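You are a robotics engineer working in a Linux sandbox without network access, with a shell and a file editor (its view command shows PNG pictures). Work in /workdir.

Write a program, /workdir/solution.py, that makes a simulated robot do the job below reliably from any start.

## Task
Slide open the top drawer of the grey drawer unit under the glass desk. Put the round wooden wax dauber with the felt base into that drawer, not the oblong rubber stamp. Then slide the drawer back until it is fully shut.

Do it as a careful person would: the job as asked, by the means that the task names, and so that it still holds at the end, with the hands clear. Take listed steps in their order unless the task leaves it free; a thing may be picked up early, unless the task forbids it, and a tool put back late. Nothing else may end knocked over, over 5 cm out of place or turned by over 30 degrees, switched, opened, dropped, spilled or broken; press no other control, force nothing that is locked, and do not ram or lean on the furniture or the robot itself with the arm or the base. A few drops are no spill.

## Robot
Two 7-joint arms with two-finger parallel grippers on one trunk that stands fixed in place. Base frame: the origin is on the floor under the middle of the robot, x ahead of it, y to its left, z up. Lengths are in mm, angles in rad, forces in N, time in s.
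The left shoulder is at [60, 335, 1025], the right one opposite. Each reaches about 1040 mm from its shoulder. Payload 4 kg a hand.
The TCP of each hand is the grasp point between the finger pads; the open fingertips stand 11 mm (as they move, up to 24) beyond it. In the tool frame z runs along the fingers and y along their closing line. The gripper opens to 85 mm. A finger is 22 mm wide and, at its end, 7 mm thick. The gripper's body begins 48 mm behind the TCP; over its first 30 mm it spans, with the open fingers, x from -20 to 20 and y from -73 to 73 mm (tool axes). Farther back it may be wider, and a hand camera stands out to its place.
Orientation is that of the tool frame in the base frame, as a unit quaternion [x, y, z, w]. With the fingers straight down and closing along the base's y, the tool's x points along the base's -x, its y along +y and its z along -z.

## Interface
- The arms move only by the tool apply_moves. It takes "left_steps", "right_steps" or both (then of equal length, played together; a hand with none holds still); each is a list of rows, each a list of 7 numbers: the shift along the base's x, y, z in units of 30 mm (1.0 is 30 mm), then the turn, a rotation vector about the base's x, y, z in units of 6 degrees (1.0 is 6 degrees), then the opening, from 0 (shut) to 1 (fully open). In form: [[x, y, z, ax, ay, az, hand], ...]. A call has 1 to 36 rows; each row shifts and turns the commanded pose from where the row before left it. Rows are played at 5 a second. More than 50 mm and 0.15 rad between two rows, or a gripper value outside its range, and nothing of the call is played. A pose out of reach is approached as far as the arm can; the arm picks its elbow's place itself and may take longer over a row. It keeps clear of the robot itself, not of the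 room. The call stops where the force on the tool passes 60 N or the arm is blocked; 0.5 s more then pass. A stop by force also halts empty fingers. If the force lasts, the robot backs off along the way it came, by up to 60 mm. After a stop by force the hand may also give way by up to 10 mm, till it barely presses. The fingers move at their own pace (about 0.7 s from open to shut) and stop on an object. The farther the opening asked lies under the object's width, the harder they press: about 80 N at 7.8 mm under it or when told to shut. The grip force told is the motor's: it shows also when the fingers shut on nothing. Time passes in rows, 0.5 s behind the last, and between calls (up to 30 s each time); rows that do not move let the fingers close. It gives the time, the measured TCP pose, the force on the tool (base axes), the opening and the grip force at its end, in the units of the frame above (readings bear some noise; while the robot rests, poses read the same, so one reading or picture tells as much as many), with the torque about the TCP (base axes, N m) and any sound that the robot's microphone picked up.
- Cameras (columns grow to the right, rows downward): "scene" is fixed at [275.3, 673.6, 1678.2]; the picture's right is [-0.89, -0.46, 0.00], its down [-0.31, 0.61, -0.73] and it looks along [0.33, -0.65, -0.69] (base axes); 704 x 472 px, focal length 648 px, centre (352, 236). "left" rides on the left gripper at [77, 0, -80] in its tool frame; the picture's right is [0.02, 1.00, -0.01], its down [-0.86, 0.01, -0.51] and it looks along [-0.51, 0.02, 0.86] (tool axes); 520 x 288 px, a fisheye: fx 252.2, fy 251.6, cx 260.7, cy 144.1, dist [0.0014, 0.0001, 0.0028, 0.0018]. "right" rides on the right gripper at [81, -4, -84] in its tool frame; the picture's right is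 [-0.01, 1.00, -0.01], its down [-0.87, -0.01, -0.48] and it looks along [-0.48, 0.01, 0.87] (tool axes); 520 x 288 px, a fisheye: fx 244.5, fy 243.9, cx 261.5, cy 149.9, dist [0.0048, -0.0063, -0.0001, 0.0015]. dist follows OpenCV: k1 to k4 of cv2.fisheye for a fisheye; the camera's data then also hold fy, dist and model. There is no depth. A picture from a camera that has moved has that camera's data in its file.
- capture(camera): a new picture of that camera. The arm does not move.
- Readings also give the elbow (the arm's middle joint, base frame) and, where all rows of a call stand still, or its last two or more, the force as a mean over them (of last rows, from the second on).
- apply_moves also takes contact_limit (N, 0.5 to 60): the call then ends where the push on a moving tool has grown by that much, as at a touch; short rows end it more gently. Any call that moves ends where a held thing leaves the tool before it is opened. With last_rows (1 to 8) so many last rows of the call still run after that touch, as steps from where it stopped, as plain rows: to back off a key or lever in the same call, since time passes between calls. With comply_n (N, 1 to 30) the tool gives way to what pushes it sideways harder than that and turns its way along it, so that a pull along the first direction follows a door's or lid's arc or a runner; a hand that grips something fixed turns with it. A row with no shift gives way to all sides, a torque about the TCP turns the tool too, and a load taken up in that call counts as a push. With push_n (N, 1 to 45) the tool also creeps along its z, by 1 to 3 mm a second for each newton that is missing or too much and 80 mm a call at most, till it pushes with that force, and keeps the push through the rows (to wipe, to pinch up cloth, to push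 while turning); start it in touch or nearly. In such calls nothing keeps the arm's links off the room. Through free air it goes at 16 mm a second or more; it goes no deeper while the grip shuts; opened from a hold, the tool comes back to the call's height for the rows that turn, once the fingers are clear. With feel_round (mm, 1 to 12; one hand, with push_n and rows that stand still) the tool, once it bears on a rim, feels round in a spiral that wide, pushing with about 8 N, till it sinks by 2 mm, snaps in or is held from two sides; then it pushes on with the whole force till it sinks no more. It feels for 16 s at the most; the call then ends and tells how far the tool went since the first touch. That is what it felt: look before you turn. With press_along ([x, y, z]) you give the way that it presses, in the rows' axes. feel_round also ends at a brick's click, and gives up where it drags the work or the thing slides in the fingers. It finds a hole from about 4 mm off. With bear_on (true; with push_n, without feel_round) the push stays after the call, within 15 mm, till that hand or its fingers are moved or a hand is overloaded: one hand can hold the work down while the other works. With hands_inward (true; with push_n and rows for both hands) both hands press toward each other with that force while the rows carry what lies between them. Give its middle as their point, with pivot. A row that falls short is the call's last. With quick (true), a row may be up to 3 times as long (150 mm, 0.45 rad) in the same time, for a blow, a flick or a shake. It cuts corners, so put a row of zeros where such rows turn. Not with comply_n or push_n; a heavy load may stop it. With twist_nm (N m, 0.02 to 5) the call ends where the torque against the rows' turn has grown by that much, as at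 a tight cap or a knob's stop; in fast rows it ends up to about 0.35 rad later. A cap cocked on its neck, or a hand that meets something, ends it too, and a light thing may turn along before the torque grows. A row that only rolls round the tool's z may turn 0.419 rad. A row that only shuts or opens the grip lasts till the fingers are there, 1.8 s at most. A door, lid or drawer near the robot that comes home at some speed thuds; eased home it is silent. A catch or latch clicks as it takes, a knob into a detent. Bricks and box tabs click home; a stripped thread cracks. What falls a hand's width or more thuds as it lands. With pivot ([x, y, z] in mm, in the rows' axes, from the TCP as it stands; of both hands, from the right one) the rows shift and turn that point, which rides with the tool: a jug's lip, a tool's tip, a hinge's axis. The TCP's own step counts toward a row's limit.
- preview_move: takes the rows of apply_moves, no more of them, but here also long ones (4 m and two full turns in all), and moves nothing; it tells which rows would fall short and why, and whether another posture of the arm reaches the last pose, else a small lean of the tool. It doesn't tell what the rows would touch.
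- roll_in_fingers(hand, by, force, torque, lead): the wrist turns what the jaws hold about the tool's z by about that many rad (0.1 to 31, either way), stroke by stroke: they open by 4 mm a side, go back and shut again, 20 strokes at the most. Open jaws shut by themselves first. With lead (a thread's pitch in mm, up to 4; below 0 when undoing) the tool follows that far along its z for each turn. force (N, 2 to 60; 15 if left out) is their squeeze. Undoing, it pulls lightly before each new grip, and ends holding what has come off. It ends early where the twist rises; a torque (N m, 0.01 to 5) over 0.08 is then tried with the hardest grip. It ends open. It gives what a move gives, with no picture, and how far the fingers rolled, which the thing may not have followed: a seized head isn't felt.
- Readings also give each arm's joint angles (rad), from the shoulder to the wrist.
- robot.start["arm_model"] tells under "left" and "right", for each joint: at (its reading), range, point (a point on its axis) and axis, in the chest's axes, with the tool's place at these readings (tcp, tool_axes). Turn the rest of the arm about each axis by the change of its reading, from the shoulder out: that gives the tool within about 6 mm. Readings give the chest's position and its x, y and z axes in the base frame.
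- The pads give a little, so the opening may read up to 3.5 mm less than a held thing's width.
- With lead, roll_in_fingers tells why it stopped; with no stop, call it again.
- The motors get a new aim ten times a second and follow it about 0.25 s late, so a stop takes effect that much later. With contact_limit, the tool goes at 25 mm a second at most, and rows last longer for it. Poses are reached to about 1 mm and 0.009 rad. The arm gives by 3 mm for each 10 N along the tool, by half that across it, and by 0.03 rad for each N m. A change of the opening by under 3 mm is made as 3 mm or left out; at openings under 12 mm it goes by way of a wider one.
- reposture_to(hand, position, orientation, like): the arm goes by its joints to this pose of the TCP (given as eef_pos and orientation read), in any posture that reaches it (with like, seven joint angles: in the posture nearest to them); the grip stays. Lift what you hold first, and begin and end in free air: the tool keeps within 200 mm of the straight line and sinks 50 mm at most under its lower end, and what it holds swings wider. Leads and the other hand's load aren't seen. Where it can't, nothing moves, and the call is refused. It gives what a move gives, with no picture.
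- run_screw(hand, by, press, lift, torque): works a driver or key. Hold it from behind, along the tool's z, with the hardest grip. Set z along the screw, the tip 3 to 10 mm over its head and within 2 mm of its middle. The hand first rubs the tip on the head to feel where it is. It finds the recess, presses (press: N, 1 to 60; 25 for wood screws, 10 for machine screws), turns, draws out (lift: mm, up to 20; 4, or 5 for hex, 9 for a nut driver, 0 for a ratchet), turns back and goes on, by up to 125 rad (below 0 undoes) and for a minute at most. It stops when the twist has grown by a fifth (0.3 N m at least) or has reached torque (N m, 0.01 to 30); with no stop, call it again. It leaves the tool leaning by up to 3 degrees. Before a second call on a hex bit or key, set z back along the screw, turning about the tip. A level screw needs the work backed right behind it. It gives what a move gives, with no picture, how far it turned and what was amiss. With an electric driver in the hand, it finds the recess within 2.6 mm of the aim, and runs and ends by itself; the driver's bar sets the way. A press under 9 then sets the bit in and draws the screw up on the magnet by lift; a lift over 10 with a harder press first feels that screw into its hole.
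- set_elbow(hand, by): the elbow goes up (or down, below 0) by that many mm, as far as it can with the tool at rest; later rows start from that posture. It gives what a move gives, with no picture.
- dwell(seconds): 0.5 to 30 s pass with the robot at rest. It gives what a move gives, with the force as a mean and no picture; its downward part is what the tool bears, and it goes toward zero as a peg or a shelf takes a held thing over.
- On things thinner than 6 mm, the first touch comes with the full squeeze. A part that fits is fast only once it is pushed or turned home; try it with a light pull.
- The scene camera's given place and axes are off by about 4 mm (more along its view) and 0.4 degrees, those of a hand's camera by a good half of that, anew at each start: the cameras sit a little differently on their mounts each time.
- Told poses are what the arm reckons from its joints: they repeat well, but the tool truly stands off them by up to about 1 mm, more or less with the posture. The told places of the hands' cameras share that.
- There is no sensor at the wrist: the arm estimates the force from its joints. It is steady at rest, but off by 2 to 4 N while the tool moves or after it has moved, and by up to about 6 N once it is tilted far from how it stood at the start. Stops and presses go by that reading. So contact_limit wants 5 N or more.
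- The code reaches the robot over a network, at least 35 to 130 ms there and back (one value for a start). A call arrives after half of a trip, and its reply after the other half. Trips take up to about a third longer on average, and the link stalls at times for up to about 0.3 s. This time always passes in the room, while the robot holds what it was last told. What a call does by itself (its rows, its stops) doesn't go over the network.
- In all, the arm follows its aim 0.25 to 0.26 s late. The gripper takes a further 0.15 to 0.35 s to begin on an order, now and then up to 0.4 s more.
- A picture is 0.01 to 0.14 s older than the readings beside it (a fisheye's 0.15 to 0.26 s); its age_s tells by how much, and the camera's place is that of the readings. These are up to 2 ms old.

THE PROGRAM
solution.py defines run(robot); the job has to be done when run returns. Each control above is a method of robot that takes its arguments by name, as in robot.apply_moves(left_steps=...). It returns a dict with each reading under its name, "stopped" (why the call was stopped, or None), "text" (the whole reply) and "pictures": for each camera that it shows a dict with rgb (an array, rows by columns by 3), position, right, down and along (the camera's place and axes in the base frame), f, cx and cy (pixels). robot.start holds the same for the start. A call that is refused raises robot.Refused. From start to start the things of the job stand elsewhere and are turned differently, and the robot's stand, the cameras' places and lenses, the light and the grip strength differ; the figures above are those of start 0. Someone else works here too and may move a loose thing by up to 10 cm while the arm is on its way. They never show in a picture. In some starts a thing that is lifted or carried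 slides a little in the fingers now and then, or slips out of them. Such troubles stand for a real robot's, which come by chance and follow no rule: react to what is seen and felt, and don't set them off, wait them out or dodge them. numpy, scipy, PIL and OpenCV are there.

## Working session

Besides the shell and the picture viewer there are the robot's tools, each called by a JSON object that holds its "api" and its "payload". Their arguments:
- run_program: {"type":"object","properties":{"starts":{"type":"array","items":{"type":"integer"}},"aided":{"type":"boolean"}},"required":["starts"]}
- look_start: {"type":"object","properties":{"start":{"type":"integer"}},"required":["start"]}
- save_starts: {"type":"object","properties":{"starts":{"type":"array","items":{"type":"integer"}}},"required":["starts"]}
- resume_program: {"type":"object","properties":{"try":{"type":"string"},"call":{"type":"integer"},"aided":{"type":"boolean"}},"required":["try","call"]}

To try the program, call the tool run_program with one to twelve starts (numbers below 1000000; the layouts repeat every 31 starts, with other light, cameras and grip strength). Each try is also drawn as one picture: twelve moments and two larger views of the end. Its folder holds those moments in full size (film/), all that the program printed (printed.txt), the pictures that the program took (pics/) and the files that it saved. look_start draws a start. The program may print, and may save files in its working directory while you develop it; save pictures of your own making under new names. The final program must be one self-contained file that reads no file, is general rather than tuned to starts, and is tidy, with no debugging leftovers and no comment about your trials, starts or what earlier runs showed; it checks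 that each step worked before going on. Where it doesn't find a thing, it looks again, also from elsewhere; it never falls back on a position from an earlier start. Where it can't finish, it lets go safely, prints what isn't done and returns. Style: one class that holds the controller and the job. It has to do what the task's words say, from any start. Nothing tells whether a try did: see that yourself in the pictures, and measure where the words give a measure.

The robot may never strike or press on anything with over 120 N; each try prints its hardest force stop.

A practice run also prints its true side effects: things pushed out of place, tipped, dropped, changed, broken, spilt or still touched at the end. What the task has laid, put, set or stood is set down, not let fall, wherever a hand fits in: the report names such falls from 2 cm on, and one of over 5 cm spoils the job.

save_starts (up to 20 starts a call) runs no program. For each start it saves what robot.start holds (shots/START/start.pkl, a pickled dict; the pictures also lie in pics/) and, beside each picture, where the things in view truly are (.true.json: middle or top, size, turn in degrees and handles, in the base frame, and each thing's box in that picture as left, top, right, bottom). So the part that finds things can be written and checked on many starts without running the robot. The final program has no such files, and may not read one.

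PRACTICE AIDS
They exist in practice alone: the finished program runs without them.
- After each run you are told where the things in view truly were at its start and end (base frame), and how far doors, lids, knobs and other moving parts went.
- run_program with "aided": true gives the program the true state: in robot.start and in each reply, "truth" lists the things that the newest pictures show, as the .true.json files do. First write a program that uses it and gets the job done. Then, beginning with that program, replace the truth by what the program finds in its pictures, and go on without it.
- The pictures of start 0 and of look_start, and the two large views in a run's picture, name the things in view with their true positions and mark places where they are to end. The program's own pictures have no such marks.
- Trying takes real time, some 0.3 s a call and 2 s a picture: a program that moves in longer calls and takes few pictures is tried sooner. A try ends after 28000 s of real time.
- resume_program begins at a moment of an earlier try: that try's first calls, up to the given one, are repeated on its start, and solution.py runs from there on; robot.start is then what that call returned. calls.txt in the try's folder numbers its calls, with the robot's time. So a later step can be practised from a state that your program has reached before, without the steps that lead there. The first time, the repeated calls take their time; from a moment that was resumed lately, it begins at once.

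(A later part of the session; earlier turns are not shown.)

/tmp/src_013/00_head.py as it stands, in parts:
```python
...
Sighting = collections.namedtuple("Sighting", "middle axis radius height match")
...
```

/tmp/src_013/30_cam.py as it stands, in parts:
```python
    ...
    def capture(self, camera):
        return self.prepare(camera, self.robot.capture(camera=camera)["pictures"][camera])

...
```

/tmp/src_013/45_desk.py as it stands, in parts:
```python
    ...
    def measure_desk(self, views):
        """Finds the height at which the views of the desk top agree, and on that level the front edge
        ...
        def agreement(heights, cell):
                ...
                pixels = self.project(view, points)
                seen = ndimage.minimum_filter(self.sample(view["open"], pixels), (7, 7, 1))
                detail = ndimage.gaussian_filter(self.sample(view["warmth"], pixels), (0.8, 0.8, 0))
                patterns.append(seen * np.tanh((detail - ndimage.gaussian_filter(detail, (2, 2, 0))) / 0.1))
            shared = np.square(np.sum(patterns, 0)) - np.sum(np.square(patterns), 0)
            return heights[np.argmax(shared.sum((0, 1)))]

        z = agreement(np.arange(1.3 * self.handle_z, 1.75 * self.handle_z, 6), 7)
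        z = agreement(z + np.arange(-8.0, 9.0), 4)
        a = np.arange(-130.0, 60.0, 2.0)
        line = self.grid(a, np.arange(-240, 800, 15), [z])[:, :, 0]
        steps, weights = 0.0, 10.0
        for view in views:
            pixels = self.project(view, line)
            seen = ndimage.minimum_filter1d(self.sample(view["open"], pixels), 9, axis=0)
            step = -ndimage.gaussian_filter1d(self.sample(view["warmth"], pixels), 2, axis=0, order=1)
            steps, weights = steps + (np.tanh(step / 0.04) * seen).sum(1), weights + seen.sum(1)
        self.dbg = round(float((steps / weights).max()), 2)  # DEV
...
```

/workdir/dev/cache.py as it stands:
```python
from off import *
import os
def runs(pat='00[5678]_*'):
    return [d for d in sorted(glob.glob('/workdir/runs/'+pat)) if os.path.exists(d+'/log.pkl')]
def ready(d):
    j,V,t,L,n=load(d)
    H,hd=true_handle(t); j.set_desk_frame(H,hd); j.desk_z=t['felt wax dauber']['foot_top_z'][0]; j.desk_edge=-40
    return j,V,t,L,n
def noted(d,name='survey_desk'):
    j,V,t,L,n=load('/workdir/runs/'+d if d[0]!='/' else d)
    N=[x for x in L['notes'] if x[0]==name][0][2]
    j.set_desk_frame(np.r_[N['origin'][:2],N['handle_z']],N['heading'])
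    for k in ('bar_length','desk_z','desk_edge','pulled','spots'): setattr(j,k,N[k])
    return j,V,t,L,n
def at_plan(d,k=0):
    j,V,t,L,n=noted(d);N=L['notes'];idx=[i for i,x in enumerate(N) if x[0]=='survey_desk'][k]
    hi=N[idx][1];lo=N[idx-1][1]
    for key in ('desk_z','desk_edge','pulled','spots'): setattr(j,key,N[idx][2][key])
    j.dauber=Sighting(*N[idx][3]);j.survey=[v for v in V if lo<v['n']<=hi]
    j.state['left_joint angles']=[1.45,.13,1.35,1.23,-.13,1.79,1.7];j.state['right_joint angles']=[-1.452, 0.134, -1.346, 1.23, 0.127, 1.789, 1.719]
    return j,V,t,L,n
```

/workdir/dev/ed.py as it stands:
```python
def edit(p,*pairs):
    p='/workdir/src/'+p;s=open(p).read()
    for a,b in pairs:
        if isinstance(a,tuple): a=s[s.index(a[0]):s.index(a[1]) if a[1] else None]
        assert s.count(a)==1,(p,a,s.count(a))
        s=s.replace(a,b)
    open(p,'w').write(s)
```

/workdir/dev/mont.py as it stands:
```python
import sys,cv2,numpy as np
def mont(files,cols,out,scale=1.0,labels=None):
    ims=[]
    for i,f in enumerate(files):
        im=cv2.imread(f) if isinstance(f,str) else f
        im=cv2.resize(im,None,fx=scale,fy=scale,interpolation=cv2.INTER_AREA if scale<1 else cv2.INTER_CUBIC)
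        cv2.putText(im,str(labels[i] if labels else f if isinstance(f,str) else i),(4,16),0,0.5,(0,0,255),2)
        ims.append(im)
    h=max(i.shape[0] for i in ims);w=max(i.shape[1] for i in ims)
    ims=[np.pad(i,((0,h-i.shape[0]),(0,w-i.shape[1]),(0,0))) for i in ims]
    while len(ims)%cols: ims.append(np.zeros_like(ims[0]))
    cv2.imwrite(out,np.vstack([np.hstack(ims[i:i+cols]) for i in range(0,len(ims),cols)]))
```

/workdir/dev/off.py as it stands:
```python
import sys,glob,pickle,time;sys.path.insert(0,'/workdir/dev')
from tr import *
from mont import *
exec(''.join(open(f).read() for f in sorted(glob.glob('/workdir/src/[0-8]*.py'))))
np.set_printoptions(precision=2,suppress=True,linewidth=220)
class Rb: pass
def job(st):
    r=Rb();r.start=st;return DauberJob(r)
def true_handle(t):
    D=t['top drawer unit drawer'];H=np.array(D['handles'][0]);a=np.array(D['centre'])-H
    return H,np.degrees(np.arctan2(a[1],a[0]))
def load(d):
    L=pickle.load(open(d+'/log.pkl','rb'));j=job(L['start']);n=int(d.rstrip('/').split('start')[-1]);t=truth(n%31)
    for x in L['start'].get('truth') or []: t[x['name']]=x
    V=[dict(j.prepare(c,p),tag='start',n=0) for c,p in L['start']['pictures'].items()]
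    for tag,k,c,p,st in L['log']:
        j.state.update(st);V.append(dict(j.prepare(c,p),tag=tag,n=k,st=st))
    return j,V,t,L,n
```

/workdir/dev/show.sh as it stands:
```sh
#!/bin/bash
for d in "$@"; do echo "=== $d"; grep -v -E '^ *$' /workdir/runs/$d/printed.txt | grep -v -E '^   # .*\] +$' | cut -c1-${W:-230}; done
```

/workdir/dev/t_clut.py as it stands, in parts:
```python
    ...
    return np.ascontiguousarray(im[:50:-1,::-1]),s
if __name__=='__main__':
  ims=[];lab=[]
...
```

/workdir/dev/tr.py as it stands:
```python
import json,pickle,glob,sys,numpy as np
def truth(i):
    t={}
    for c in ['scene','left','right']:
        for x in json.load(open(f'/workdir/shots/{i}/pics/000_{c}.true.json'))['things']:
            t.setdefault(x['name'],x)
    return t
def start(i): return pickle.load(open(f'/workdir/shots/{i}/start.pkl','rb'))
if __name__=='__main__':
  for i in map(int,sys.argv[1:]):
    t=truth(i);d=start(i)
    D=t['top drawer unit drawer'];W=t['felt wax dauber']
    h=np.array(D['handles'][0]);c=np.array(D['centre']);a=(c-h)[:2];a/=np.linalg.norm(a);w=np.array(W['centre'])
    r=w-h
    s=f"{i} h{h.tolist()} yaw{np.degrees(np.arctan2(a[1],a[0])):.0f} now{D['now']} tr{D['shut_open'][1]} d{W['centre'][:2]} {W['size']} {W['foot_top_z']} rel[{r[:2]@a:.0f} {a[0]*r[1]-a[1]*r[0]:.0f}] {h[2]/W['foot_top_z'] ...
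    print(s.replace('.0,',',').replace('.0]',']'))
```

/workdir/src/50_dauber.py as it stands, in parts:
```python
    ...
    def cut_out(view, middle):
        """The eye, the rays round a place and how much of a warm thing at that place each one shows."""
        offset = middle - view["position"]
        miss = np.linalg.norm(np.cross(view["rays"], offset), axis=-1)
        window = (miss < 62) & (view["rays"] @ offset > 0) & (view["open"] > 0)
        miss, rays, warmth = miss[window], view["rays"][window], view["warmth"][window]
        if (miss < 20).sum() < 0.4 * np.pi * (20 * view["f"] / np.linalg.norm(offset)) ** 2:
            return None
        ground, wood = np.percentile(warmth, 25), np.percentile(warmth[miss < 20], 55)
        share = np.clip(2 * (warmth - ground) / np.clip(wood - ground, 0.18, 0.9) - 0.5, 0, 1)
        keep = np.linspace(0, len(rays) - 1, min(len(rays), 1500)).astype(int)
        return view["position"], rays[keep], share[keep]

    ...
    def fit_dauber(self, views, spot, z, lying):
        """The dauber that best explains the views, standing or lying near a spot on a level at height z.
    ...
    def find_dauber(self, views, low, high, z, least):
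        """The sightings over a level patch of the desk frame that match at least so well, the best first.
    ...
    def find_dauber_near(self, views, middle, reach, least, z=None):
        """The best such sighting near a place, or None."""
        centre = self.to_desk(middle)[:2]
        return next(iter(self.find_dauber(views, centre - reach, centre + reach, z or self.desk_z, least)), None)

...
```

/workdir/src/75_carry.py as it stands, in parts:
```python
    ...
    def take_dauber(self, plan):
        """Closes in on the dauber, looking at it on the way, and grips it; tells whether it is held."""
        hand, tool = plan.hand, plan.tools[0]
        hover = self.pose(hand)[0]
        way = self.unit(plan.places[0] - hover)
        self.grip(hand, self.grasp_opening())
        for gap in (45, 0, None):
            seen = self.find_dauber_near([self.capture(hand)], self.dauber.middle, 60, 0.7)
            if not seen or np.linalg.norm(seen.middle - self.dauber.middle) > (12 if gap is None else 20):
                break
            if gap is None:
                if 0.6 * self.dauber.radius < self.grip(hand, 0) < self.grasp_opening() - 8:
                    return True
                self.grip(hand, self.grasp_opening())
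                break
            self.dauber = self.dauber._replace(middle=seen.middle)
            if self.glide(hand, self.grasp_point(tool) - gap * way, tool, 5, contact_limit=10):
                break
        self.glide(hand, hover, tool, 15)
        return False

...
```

```bash
cd /workdir && cat > dev/brief.sh <<'EOF'
#!/bin/bash
for d in /workdir/runs/$1_*; do echo "== ${d##*start}: $(grep -E 'OUTCOME|NOROUTE|NOROOM|REFUSED|Not done|left the tool|passed its limit|blocked|Traceback|Error|TIER 0.1[38] 0|TIER 0.3|>> fell|^SEEN [2-9].*LYING' $d/printed.txt | sed -E 's/.*(\[[-0-9., ]+\]) F.*left the tool.*/SLIP\1/; s/OUTCOME //' | cut -c1-${W:-130} | tr '\n' ';')"; done
EOF
bash dev/brief.sh 014; W=200 bash dev/show.sh 014_start76 | sed -n '/OUTCOME lost/,/>> shut/p' | grep -v '^PLAN.* $'
```

```text
== 105: missed;lost;stowed;
== 106: lost;stowed;
== 69: lost;stowed;
== 73: lost;SEEN 3 [([78.0, 55.0, 704.0], '', 0.77), ([82.0, 51.0, 698.0], 'LYING', 0.96)];SEEN 6 [([82.0, 51.0, 696.0], 'LYING', 0.97)];missed;SEEN 3 [([79.0, 54.0, 703.0], '', 0.77), ([85.0, 50.0, 694.0], 'LYING', 0.96)];SEEN 6 [([82.0, 51.0, 696.0], 'LYING', 0.98)];stowed;
== 76: lost;SLIP[648.9, -33.3, 896.1];lost;SEEN 3 [([-46.0, 244.0, 867.0], '', 0.76), ([317.0, -56.0, 846.0], 'LYING', 0.77), ([-45.0, 248.0, 861.0], 'LYING', 0.8)];>> fell_into_drawer 114;SEEN 3 [([6.0, -109.0, 520.0], '', 0.71), ([6.0, -108.0, 511.0], 'LYING', 0.96)];
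== 77: missed;lost;stowed;
== 89: lost;SEEN 3 [([-1.0, 163.0, 770.0], '', 0.9), ([-0.0, 161.0, 768.0], 'LYING', 0.79)];missed;stowed;
== 91: lost;stowed;
OUTCOME lost
>> survey_desk 62
SEEN 3 [([7.0, 375.0, 845.0], '', 0.97), ([-47.0, 241.0, 866.0], '', 0.79)]
SEEN 6 [([7.0, 375.0, 845.0], '', 0.97)]
>> transfer_dauber 78
TIER 0.13 1 5
PLAN left 146 292 merit 128 [60.25 75.56 35.    0.8 ] [32 59  0] -133.0 [[7, 375, 865], [7, 369, 900], [7, 233, 900], [0, 100, 900], [-105, 48, 900]]
PLAN right 160 292 merit 124 [51.81 64.52 29.71  0.53] [60 41  0] -33.0 [[7, 375, 865], [7, 346, 900], [7, 103, 900], [0, 83, 900], [-102, 9, 900]]
>> take_dauber 83
SEEN 1 [([6.0, 373.0, 848.0], '', 0.87)]
SEEN 1 [([7.0, 374.0, 848.0], '', 0.75)]
SEEN 1 [([-33.0, 456.0, 861.0], '', 0.72), ([-3.0, 370.0, 848.0], 'LYING', 0.78)]
>> carry 90
   # 95 apply left 278.0 n19 [648.9, -33.3, 896.1] F [0.0, 0.0, 0.4] w 0.0 el [ 354.  275. 1321.] stopped in row 1 (left hand): the held thing left the tool; the commanded pose is now the  ['heard: th
OUTCOME lost
>> survey_desk 97
SEEN 3 [([-46.0, 244.0, 867.0], '', 0.76), ([317.0, -56.0, 846.0], 'LYING', 0.77), ([-45.0, 248.0, 861.0], 'LYING', 0.8)]
SEEN 6 []
>> fell_into_drawer 114
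SEEN 3 [([6.0, -109.0, 520.0], '', 0.71), ([6.0, -108.0, 511.0], 'LYING', 0.96)]
>> shut_drawer 126
```

```bash
cd /workdir && for s in 73 89; do W=200 bash dev/show.sh 014_start$s | sed -n '/OUTCOME lost/,/>> shut/p' | grep -v '^PLAN.* $' | grep -v -E '^>>|TIER'; done; python3 - <<'EOF'
import sys;sys.path.insert(0,'/workdir/dev')
from off import *
ims=[];lab=[]
for d,lo in (('014_start73',60),('014_start89',60),('014_start76',0)):
    L=pickle.load(open('/workdir/runs/'+d+'/log.pkl','rb'))
    for tag,k,c,p,st in L['log']:
        if tag in ('take','verify') and k>lo: ims.append(np.ascontiguousarray(p['rgb'][...,::-1]));lab.append(f"{d[9:]} {tag} #{k}")
mont(ims,4,'/workdir/dev/o.png',.8,lab)
EOF
```

```text
OUTCOME lost
SEEN 3 [([78.0, 55.0, 704.0], '', 0.77), ([82.0, 51.0, 698.0], 'LYING', 0.96)]
SEEN 6 [([82.0, 51.0, 696.0], 'LYING', 0.97)]
PLAN left 160 299 merit 142 [35.69 36.45 27.07  0.64] [16 59  0] -131.0 [[70, 58, 704], [58, 63, 744], [23, 56, 744], [-18, 14, 744], [-117, -9, 744]]
SEEN 1 [([82.0, 51.0, 698.0], 'LYING', 0.9)]
SEEN 1 [([31.0, 115.0, 704.0], '', 0.9), ([16.0, 4.0, 704.0], '', 0.76), ([82.0, 51.0, 698.0], 'LYING', 0.9), ([30.0, 122.0, 700.0], 'LYING', 0.95)]
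OUTCOME missed
SEEN 3 [([79.0, 54.0, 703.0], '', 0.77), ([85.0, 50.0, 694.0], 'LYING', 0.96)]
SEEN 6 [([82.0, 51.0, 696.0], 'LYING', 0.98)]
PLAN left 160 299 merit 144 [32.66 34.33 26.3   0.71] [12 68  0] -140.0 [[70, 58, 703], [59, 64, 739], [7, 50, 739], [-18, 24, 739], [-129, 3, 739]]
SEEN 1 [([35.0, 121.0, 708.0], '', 0.72), ([82.0, 50.0, 698.0], 'LYING', 0.92)]
SEEN 1 [([37.0, -7.0, 705.0], '', 0.87), ([56.0, 102.0, 705.0], '', 0.82), ([82.0, 50.0, 698.0], 'LYING', 0.95)]
SEEN 1 [([54.0, 5.0, 702.0], '', 0.75), ([82.0, 50.0, 697.0], 'LYING', 0.97)]
   # 125 apply left 364.7 n31 [642.6, 306.4, 472.4] F [1.2, -0.2, 0.3] w 44.5 el [ 478.  359. 1068.] stopped in row 13 (left hand): the force on the tool changed by as much as was asked; the  
   # 126 apply left 365.9 n21 [642.9, 306.5, 472.4] F [1.0, 1.1, 1.1] w 44.5 el [ 478.  359. 1068.] stopped in row 3 (left hand): the force on the tool changed by as much as was asked; the c 
SEEN 1 [([-117.0, -11.0, 470.0], '', 0.64), ([-118.0, -9.0, 464.0], 'LYING', 0.73)]
OUTCOME stowed
OUTCOME lost
SEEN 3 [([-1.0, 163.0, 770.0], '', 0.9), ([-0.0, 161.0, 768.0], 'LYING', 0.79)]
SEEN 6 [([-1.0, 162.0, 768.0], '', 0.93)]
PLAN left 160 293 merit 144 [51.06 65.57 29.72  0.61] [344  59   0] -138.0 [[-1, 162, 784], [-1, 163, 823], [-1, 142, 823], [0, 78, 823], [-101, 33, 823]]
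PLAN right 159 299 merit 145 [54.   49.03 28.77  0.53] [40 68  0] -43.0 [[-1, 162, 784], [-1, 154, 819], [-1, 108, 819], [0, 96, 819], [-110, 3, 819]]
SEEN 1 [([4.0, 160.0, 771.0], '', 0.87)]
SEEN 1 [([75.0, 202.0, 771.0], '', 0.99)]
OUTCOME missed
SEEN 3 [([70.0, 204.0, 769.0], '', 0.99)]
SEEN 6 [([70.0, 204.0, 769.0], '', 0.99)]
PLAN left 159 295 merit 141 [37.73 42.07 28.72  0.62] [336  56   0] -134.0 [[70, 204, 785], [59, 210, 824], [40, 140, 824], [0, 67, 824], [-95, 42, 824]]
PLAN right 160 294 merit 140 [46.24 63.12 27.61  0.58] [24 50  0] -56.0 [[70, 204, 785], [50, 196, 824], [10, 144, 824], [0, 100, 824], [-83, 63, 824]]
SEEN 1 [([70.0, 204.0, 772.0], '', 0.99)]
SEEN 1 [([71.0, 204.0, 772.0], '', 0.99), ([42.0, 257.0, 772.0], '', 0.9), ([18.0, 132.0, 773.0], '', 0.76)]
SEEN 1 [([71.0, 204.0, 772.0], '', 0.99), ([36.0, 150.0, 772.0], '', 0.8)]
   # 128 apply left 356.4 n31 [701.8, -90.1, 520.1] F [-2.1, 1.4, -0.9] w 32.3 el [ 442.  154. 1033.] stopped in row 14 (left hand): the force on the tool changed by as much as was asked; the  
   # 129 apply left 357.5 n20 [701.7, -90.0, 520.1] F [-2.6, 0.8, -1.0] w 32.3 el [ 442.  154. 1033.] stopped in row 3 (left hand): the force on the tool changed by as much as was asked; the c 
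SEEN 1 [([-91.0, 39.0, 505.0], '', 0.97)]
OUTCOME stowed
```

View /workdir/dev/o.png

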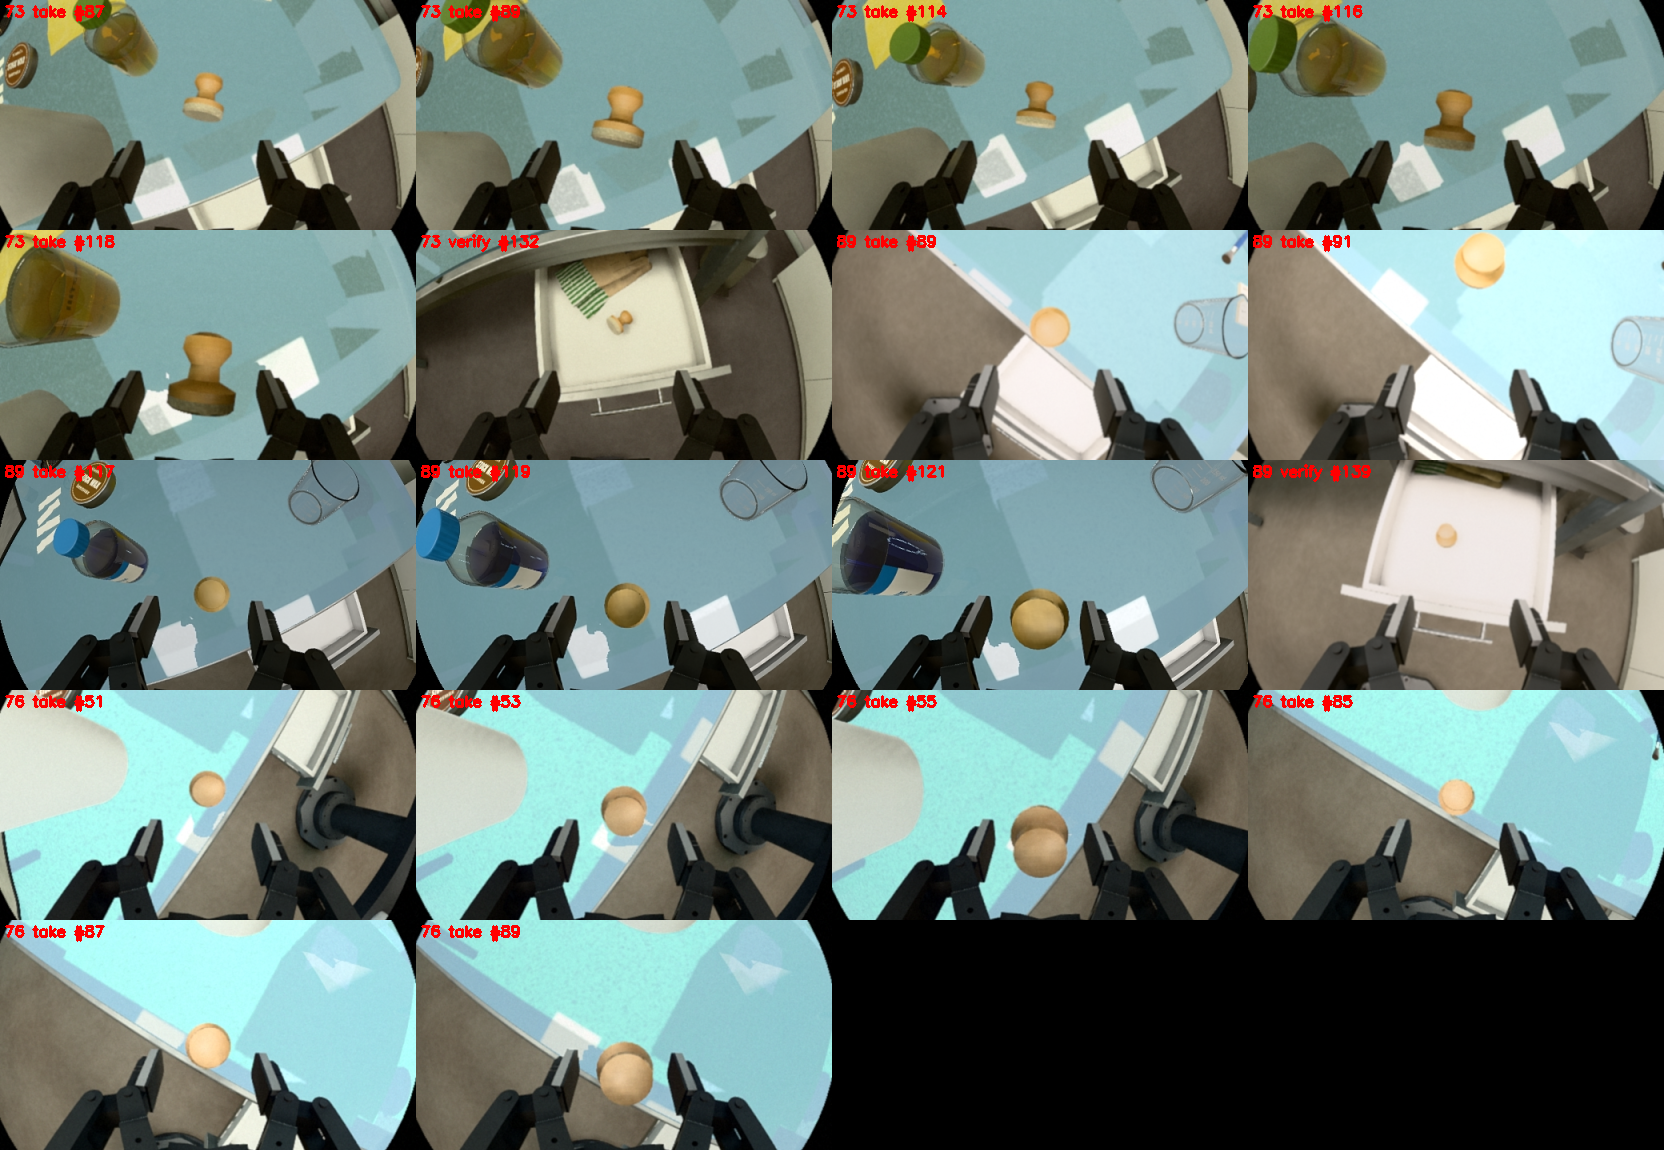

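```bash
cd /workdir/dev && cat > t_cut.py <<'EOF'
from cache import *
import io,contextlib
from multiprocessing import Pool
def mk(pc,gap):
    def cut_out(view, middle):
        offset = middle - view["position"]
        miss = np.linalg.norm(np.cross(view["rays"], offset), axis=-1)
        window = (miss < 62) & (view["rays"] @ offset > 0) & (view["open"] > 0)
        miss, rays, warmth = miss[window], view["rays"][window], view["warmth"][window]
        if (miss < 20).sum() < 0.4 * np.pi * (20 * view["f"] / np.linalg.norm(offset)) ** 2:
            return None
        wood = np.percentile(warmth[miss < 20], 55)
        ground = np.percentile(np.append(warmth[(miss > 36) & (warmth < wood - gap)], wood - gap), pc)
        share = np.clip(2 * (warmth - ground) / np.clip(wood - ground, 0.18, 0.9) - 0.5, 0, 1)
        keep = np.linspace(0, len(rays) - 1, min(len(rays), 1500)).astype(int)
        return view["position"], rays[keep], share[keep]
    return cut_out
def one(d):
    try: j,V,t,L,n=at_plan(d)
    except Exception as e: return None
    d0=j.dauber;R=[];W=np.array(t['felt wax dauber']['centre'],float)
    N=L['notes']
    for c in (j.cut_out,mk(80,.18),mk(65,.18)):
        j.cut_out=c;j.dauber=None
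        with contextlib.redirect_stdout(io.StringIO()):
            F=j.find_dauber(j.survey[:3],(j.desk_edge-10,-400),(520,950),j.desk_z,.5)
            tr=max([s.match for s in F if np.linalg.norm(s.middle-d0.middle)<25],default=0);fa=max([s.match for s in F if np.linalg.norm(s.middle-d0.middle)>25],default=0)
            s=j.fit_dauber(j.survey,d0.middle,j.desk_z,False)
            tk=[];er=[]
            for i,x in enumerate(N):
                if x[0]=='take_dauber' and N[i+1][0]=='carry':
                    D=Sighting(*x[3]);j.dauber=D._replace(radius=s.radius,height=s.height)
                    for v in [v for v in V if v['tag']=='take' and N[i-1][1]<v['n']<=x[1]]:
                        q=j.fit_dauber([v],D.middle,j.desk_z,D.axis[2]<.9);tk.append(q.match)
                        if np.linalg.norm(D.middle[:2]-W[:2])<12: er.append(np.linalg.norm(q.middle[:2]-W[:2]))
        R.append([tr,fa,s.match,np.linalg.norm(s.middle[:2]-W[:2]),2*s.radius-t['felt wax dauber']['size'][0],s.height-t['felt wax dauber']['size'][2],min(tk,default=1),max(er,default=0)])
    return n,np.array(R)
if __name__=='__main__':
    with Pool(2) as p: R=[r for r in p.map(one,runs('01[0134]_*')) if r]
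    A=np.array([r[1] for r in R]);print('rough false full err dD dH take err')
    for k in range(3): print(np.percentile(A[:,k],[0,10,50,90,100],axis=0))
    for n,r in R:
        if r[:,[0,2,6]].min()<.9 or r[:,1].max()>.8: print(n,r[:,[0,1,2,6]].T.round(2).tolist())
EOF
OMP_NUM_THREADS=1 OPENBLAS_NUM_THREADS=1 python3 t_cut.py
```

```text
rough false full err dD dH take err
[[ 0.95  0.    0.93  0.23 -1.32 -2.62  0.62  0.  ]
 [ 0.96  0.    0.97  0.55  0.14 -2.27  0.91  0.  ]
 [ 0.98  0.    0.98  2.21  1.26 -1.16  0.99  2.37]
 [ 0.99  0.    0.99  4.49  2.58  0.09  0.99  5.24]
 [ 0.99  0.82  0.99  8.14  3.12  0.96  1.    8.05]]
[[ 0.95  0.    0.93  0.22 -2.06 -3.94  0.87  0.  ]
 [ 0.96  0.    0.96  0.74 -0.34 -2.87  0.91  0.  ]
 [ 0.98  0.    0.98  2.21  0.83 -1.44  0.99  2.35]
 [ 0.99  0.52  0.99  4.5   2.28 -0.14  0.99  5.13]
 [ 0.99  0.82  0.99  7.99  2.92  0.76  1.    8.05]]
[[ 0.95  0.    0.93  0.23 -1.6  -2.74  0.79  0.  ]
 [ 0.96  0.    0.96  0.74 -0.17 -2.63  0.91  0.  ]
 [ 0.98  0.    0.98  2.23  1.07 -1.27  0.99  2.36]
 [ 0.99  0.    0.99  4.5   2.37 -0.07  0.99  5.21]
 [ 0.99  0.82  0.99  7.96  3.03  1.17  1.    8.21]]
10 [[0.96, 0.99, 0.97], [0.81, 0.79, 0.82], [0.98, 0.95, 0.96], [0.98, 0.96, 0.98]]
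26 [[0.97, 0.97, 0.97], [0.82, 0.82, 0.82], [0.97, 0.97, 0.97], [0.92, 0.93, 0.93]]
76 [[0.97, 0.98, 0.97], [0.0, 0.0, 0.0], [0.98, 0.98, 0.98], [0.8, 0.91, 0.81]]
77 [[0.95, 0.98, 0.97], [0.0, 0.0, 0.0], [0.98, 0.98, 0.98], [0.77, 0.89, 0.88]]
99 [[0.98, 0.98, 0.98], [0.0, 0.0, 0.0], [0.98, 0.98, 0.98], [0.88, 0.9, 0.89]]
76 [[0.97, 0.98, 0.97], [0.0, 0.0, 0.0], [0.98, 0.98, 0.99], [0.62, 0.87, 0.79]]
```

```bash
cd /workdir/dev && python3 - <<'EOF'
from ed import edit
edit('50_dauber.py',
('''        ground, wood = np.percentile(warmth, 25), np.percentile(warmth[miss < 20], 55)
        share = np.clip(2 * (warmth - ground) / np.clip(wood - ground, 0.18, 0.9) - 0.5, 0, 1)
''','''        wood = np.percentile(warmth[miss < 20], 55)
        ground = np.percentile(np.append(warmth[(miss > 36) & (warmth < wood - 0.18)], wood - 0.18), 80)
        share = np.clip(2 * (warmth - ground) / min(wood - ground, 0.9) - 0.5, 0, 1)
'''))
edit('75_carry.py',
('''            seen = self.find_dauber_near([self.capture(hand)], self.dauber.middle, 60, 0.7)
            if not seen or np.linalg.norm(seen.middle - self.dauber.middle) > (12 if gap is None else 20):
''','''            seen = self.fit_dauber([self.capture(hand)], self.dauber.middle, self.desk_z, self.dauber.axis[2] < 0.9)
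            print('CLOSE', round(seen.match, 2), (seen.middle - self.dauber.middle) @ tool)  # DEV
            if seen.match < 0.7 or np.linalg.norm(seen.middle - self.dauber.middle) > (12 if gap is None else 20):
'''))
EOF
cat > t_aim.py <<'EOF'
from off import *
import re
for d in sorted(glob.glob('/workdir/runs/01[0134]_*')):
    try: L=pickle.load(open(d+'/log.pkl','rb'))
    except Exception: continue
    n=int(d.split('start')[-1]);t=truth(n%31);W=t['felt wax dauber'];N=L['notes']
    i=[i for i,x in enumerate(N) if x[0]=='take_dauber'][0]
    if N[i+1][0]!='carry' and N[i+1][0]!='transfer_dauber': continue
    T=[x for x in L['log'] if x[0]=='take' and x[1]<=N[i][1]]
    if len(T)<3: continue
    st=T[-1][4];h=T[-1][2];R=Rotation.from_quat(st[h+'_orientation']).as_matrix()
    dz=N[i][2]['handle_z']-true_handle(t)[0][2]
    K=np.r_[W['centre'][:2],W['foot_top_z'][0]+dz+.83*W['size'][2]]
    e=(st[h+'_eef_pos']-K)@R
    if np.abs(e).max()>4 or abs(N[i][2]['desk_z']-W['foot_top_z'][0]-dz)>4: print(d[-12:],e.round(1),'pitch',round(np.degrees(np.arcsin(-R[2,2]))),'desk err',round(N[i][2]['desk_z']-W['foot_top_z'][0]-dz,1))
EOF
python3 t_aim.py
```

```text
s/010_start1 [ 0.8  0.3 -5.8] pitch 42 desk err 7.1
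/010_start20 [ 3.7  1.7 -5.9] pitch 50 desk err 9.2
/010_start21 [ 5.9  1.4 -1.5] pitch 38 desk err 6.6
/010_start22 [ 3.6 -0.  -9.4] pitch 30 desk err 6.7
s/010_start4 [ 3.9 -1.1 -6.2] pitch 34 desk err 6.7
s/010_start9 [ 1.7 -1.4 -1.4] pitch 50 desk err 5.8
/011_start64 [ 49.9   0.5 -49.5] pitch 46 desk err 70.7Traceback (most recent call last):
  File "/workdir/dev/t_aim.py", line 7, in <module>
    i=[i for i,x in enumerate(N) if x[0]=='take_dauber'][0]
      ~~~~~~~~~~~~~~~~~~~~~~~~~~~~~~~~~~~~~~~~~~~~~~~~~~^^^
IndexError: list index out of range
```

```bash
cd /workdir/dev && sed -i "s/^    i=\[i for i,x in enumerate(N) if x\[0\]=='take_dauber'\]\[0\]/    i=([i for i,x in enumerate(N) if x[0]=='take_dauber']+[0])[0]/" t_aim.py && python3 t_aim.py | tail -n +8
```

```text
/011_start67 [ 4.   2.7 -8.1] pitch 58 desk err 8.7
/011_start69 [ 3.7  2.9 -6. ] pitch 50 desk err 7.5
/011_start73 [ 5.1 -1.5 -7. ] pitch 90 desk err 9.6
/011_start77 [ 5.9  0.1 -4.8] pitch 58 desk err 7.6
/011_start87 [ 4.1  1.8 -7.3] pitch 74 desk err 8.9
/011_start89 [ 6.3  1.5 -2.8] pitch 62 desk err 7.4
13_start1013 [ 1.8 -0.1 -5.6] pitch 42 desk err 7.2
013_start106 [-1.9  2.1 -8.8] pitch 30 desk err 3.4
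/013_start64 [ 5.5  0.1 -3.6] pitch 46 desk err 6.6
/013_start65 [ 4.9  1.  -1.1] pitch 42 desk err 5.4
/013_start91 [ 3.9 -0.8 -5.4] pitch 46 desk err 8.3
/013_start93 [ 4.3 -0.9 -4.9] pitch 46 desk err 9.6
014_start106 [4.2 0.3 1.1] pitch 26 desk err 4.1
/014_start69 [ 2.1  0.6 -7. ] pitch 53 desk err 8.4
/014_start73 [ 4.4 -1.4 -7.1] pitch 90 desk err 9.6
/014_start89 [ 4.4  1.7 -1.7] pitch 62 desk err 6.4
/014_start91 [ 4.2 -1.3 -4.9] pitch 47 desk err 7.3
```

```bash
cd /workdir/dev && python3 - <<'EOF'
from ed import edit
edit('45_desk.py',("        z = agreement(z + np.arange(-8.0, 9.0), 4)\n","        z = agreement(z + np.arange(-8.0, 9.0), 4) - 5   # what agrees is the flat things that lie on the glass\n"))
EOF
cat > t_z.py <<'EOF'
from cache import *
from multiprocessing import Pool
def one(d):
    j,V,t,L,n=at_plan(d);W=[x for x in L['start']['truth'] if 'dauber' in x['name']][0]
    e0=j.desk_edge;j.measure_desk(j.survey);m=j.dauber.middle;j.dauber=None
    s=j.fit_dauber(j.survey,m,j.desk_z,False);j.dauber=s
    T=[v for v in V if v['tag']=='take'][:2];q=[j.fit_dauber([v],s.middle,j.desk_z,False) for v in T]
    return np.r_[n,j.desk_z-W['foot_top_z'][0],j.desk_edge-e0,s.middle-W['centre'],q[0].middle-W['centre'],q[1].middle-W['centre']]
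if __name__=='__main__':
    with Pool(2) as p: print(np.array(p.map(one,runs('01[04]_*'))).round(1))
EOF
OMP_NUM_THREADS=1 python3 t_z.py
```

```text
multiprocessing.pool.RemoteTraceback: 
"""
Traceback (most recent call last):
  File "/workdir/dev/t_z.py", line 4, in one
    j,V,t,L,n=at_plan(d);W=[x for x in L['start']['truth'] if 'dauber' in x['name']][0]
              ~~~~~~~^^^
  File "/workdir/dev/cache.py", line 19, in at_plan
    j.dauber=Sighting(*N[idx][3]);j.survey=[v for v in V if lo<v['n']<=hi]
             ~~~~~~~~^^^^^^^^^^^^
TypeError: off.Sighting() argument after * must be an iterable, not NoneType
"""

The above exception was the direct cause of the following exception:

Traceback (most recent call last):
  File "/workdir/dev/t_z.py", line 10, in <module>
    with Pool(2) as p: print(np.array(p.map(one,runs('01[04]_*'))).round(1))
                                      ~~~~~^^^^^^^^^^^^^^^^^^^^^^
TypeError: off.Sighting() argument after * must be an iterable, not NoneType
```

```bash
cd /workdir && for d in runs/01[134]_*; do a=$(grep -E '^(SEEN|>> transfer)' $d/printed.txt | sed '/>> transfer/,$d'); if [ $(echo "$a" | wc -l) -gt 2 ]; then echo $d; echo "$a"; fi; done; cd dev; sed -i "s/idx=\[i for i,x in enumerate(N) if x\[0\]=='survey_desk'\]/idx=[i for i,x in enumerate(N) if x[0]=='survey_desk' and x[3]]/" cache.py;  OMP_NUM_THREADS=1 python3 t_z.py
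```

```text
runs/014_start77
SEEN 3 []
SEEN 4 [([-26.0, 228.0, 852.0], '', 0.92)]
SEEN 7 [([-25.0, 228.0, 853.0], '', 0.98)]
[[  1.    0.6   2.   -1.5  -0.3  -0.7  -2.6   0.2  -0.1  -3.   -0.4  -0.9]
 [ 10.   -3.4   0.   -0.1   1.   -1.2  -1.8   2.1  -3.   -2.1   2.7  -2.6]
 [ 20.    5.    2.   -2.2  -0.5   5.2  -3.   -0.8   5.3  -1.7  -0.8   4.8]
 [ 21.    2.1   4.    0.7  -0.9   5.7   1.   -2.3   2.8   1.3  -3.    2.5]
 [ 22.    3.2   0.   -2.   -1.7   1.6  -4.8   1.5   2.9  -4.1   1.3   2.8]
 [ 26.   -1.6   2.   -0.2  -0.4  -0.1  -1.   -2.4  -1.2  -0.9  -2.3  -0.6]
 [  4.   -0.4   4.   -3.7   2.5   2.7  -0.6   2.9   1.6  -1.7   2.9   2.2]
 [  9.    1.1   0.   -0.4   0.5  -3.3  -1.3   0.3   0.2   0.7   0.7  -0.2]
 [105.    2.8   0.   -0.   -0.2   2.    0.9  -0.8   2.4   3.1  -0.1  22.4]
 [106.   -3.3   2.   -5.6  -1.5  -2.4   5.1   0.8  -1.2   4.2   0.7  -1.2]
 [ 69.   -0.9   0.   -4.2  -0.2  -1.4  -3.4  -0.4  -1.9  -2.5  -0.8  -1.8]
 [ 73.    2.5   2.    1.1   2.4   1.9   1.9  -2.    0.7   1.6  -2.5   0.4]
 [ 76.   -0.7   2.    0.8   1.4   0.6   0.4   0.9  -1.7   0.5   1.5  -2. ]
 [ 77.   -1.7   2.   -0.1   1.4   1.1   0.1   1.   -2.4  31.4   7.4   4.8]
 [ 89.   -0.2   2.   -1.3   3.9   0.5   3.8   1.3  -0.    3.3   0.9  -0.4]
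 [ 91.   -0.8   2.    0.2   1.2  -0.    0.7   1.2  -1.2   1.4   0.3  -1.3]]
```

```bash
cd /workdir && ls && ls src dev && wc -l src/* && cat dev/mk.sh dev/final.sh dev/brief.sh
```

```text
dev
pics
runs
shots
solution.py
src
start0
dev:
base.py
brief.sh
cache.py
drop.py
e1.py
e2.py
e3.py
ed.py
final.sh
full.py
geo.py
hand.py
kin.py
m0.png
m12.png
m18.png
m30.png
m6.png
mh.png
mk.sh
mkcache.py
mont.py
o.png
o2.png
o64.png
o65.png
o67.png
off.py
show.sh
t.py
t_aim.py
t_busy.py
t_clut.py
t_cut.py
t_daub.py
t_desk.py
t_h2.py
t_h3.py
t_h4.py
t_h5.py
t_h6.py
t_handle.py
t_ly.py
t_ly2.py
t_mem.py
t_move.py
t_plan.py
t_prof.py
t_pull.py
t_ring.py
t_stamp.py
t_t2.py
t_tight.py
t_z.py
tr.py
v1.py
v2.py
v3.py
v4.py
v5.py
wrap.py

src:
00_head.py
10_geom.py
20_move.py
30_cam.py
40_handle.py
45_desk.py
47_clutter.py
50_dauber.py
70_drawer.py
75_carry.py
80_job.py
   65 src/00_head.py
  192 src/10_geom.py
  132 src/20_move.py
   68 src/30_cam.py
  158 src/40_handle.py
   35 src/45_desk.py
   63 src/47_clutter.py
  132 src/50_dauber.py
  129 src/70_drawer.py
  193 src/75_carry.py
  108 src/80_job.py
 1275 total
#!/bin/bash
cd /workdir; cat src/[0-8]*.py dev/wrap.py dev/$1.py > solution.py; python3 -c "import ast;ast.parse(open('solution.py').read())"
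#!/bin/bash
cd /workdir; (cat src/[0-8]*.py | grep -v '# DEV$'; printf '\n\ndef run(robot):\n    DauberJob(robot).run()\n') | cat -s > /tmp/final.py
python3 - <<'PY'
import ast
s=open('/tmp/final.py').read().replace('\n\nclass ','\n\n\nclass ').replace('\n\ndef run(robot)','\n\n\ndef run(robot)')
ast.parse(s); open('/workdir/solution.py','w').write(s)
print(len(s.splitlines()),'lines; longest',max(map(len,s.splitlines())))
PY
#!/bin/bash
for d in /workdir/runs/$1_*; do echo "== ${d##*start}: $(grep -E 'OUTCOME|NOROUTE|NOROOM|REFUSED|Not done|left the tool|passed its limit|blocked|Traceback|Error|TIER 0.1[38] 0|TIER 0.3|>> fell|^SEEN [2-9].*LYING' $d/printed.txt | sed -E 's/.*(\[[-0-9., ]+\]) F.*left the tool.*/SLIP\1/; s/OUTCOME //' | cut -c1-${W:-130} | tr '\n' ';')"; done
```

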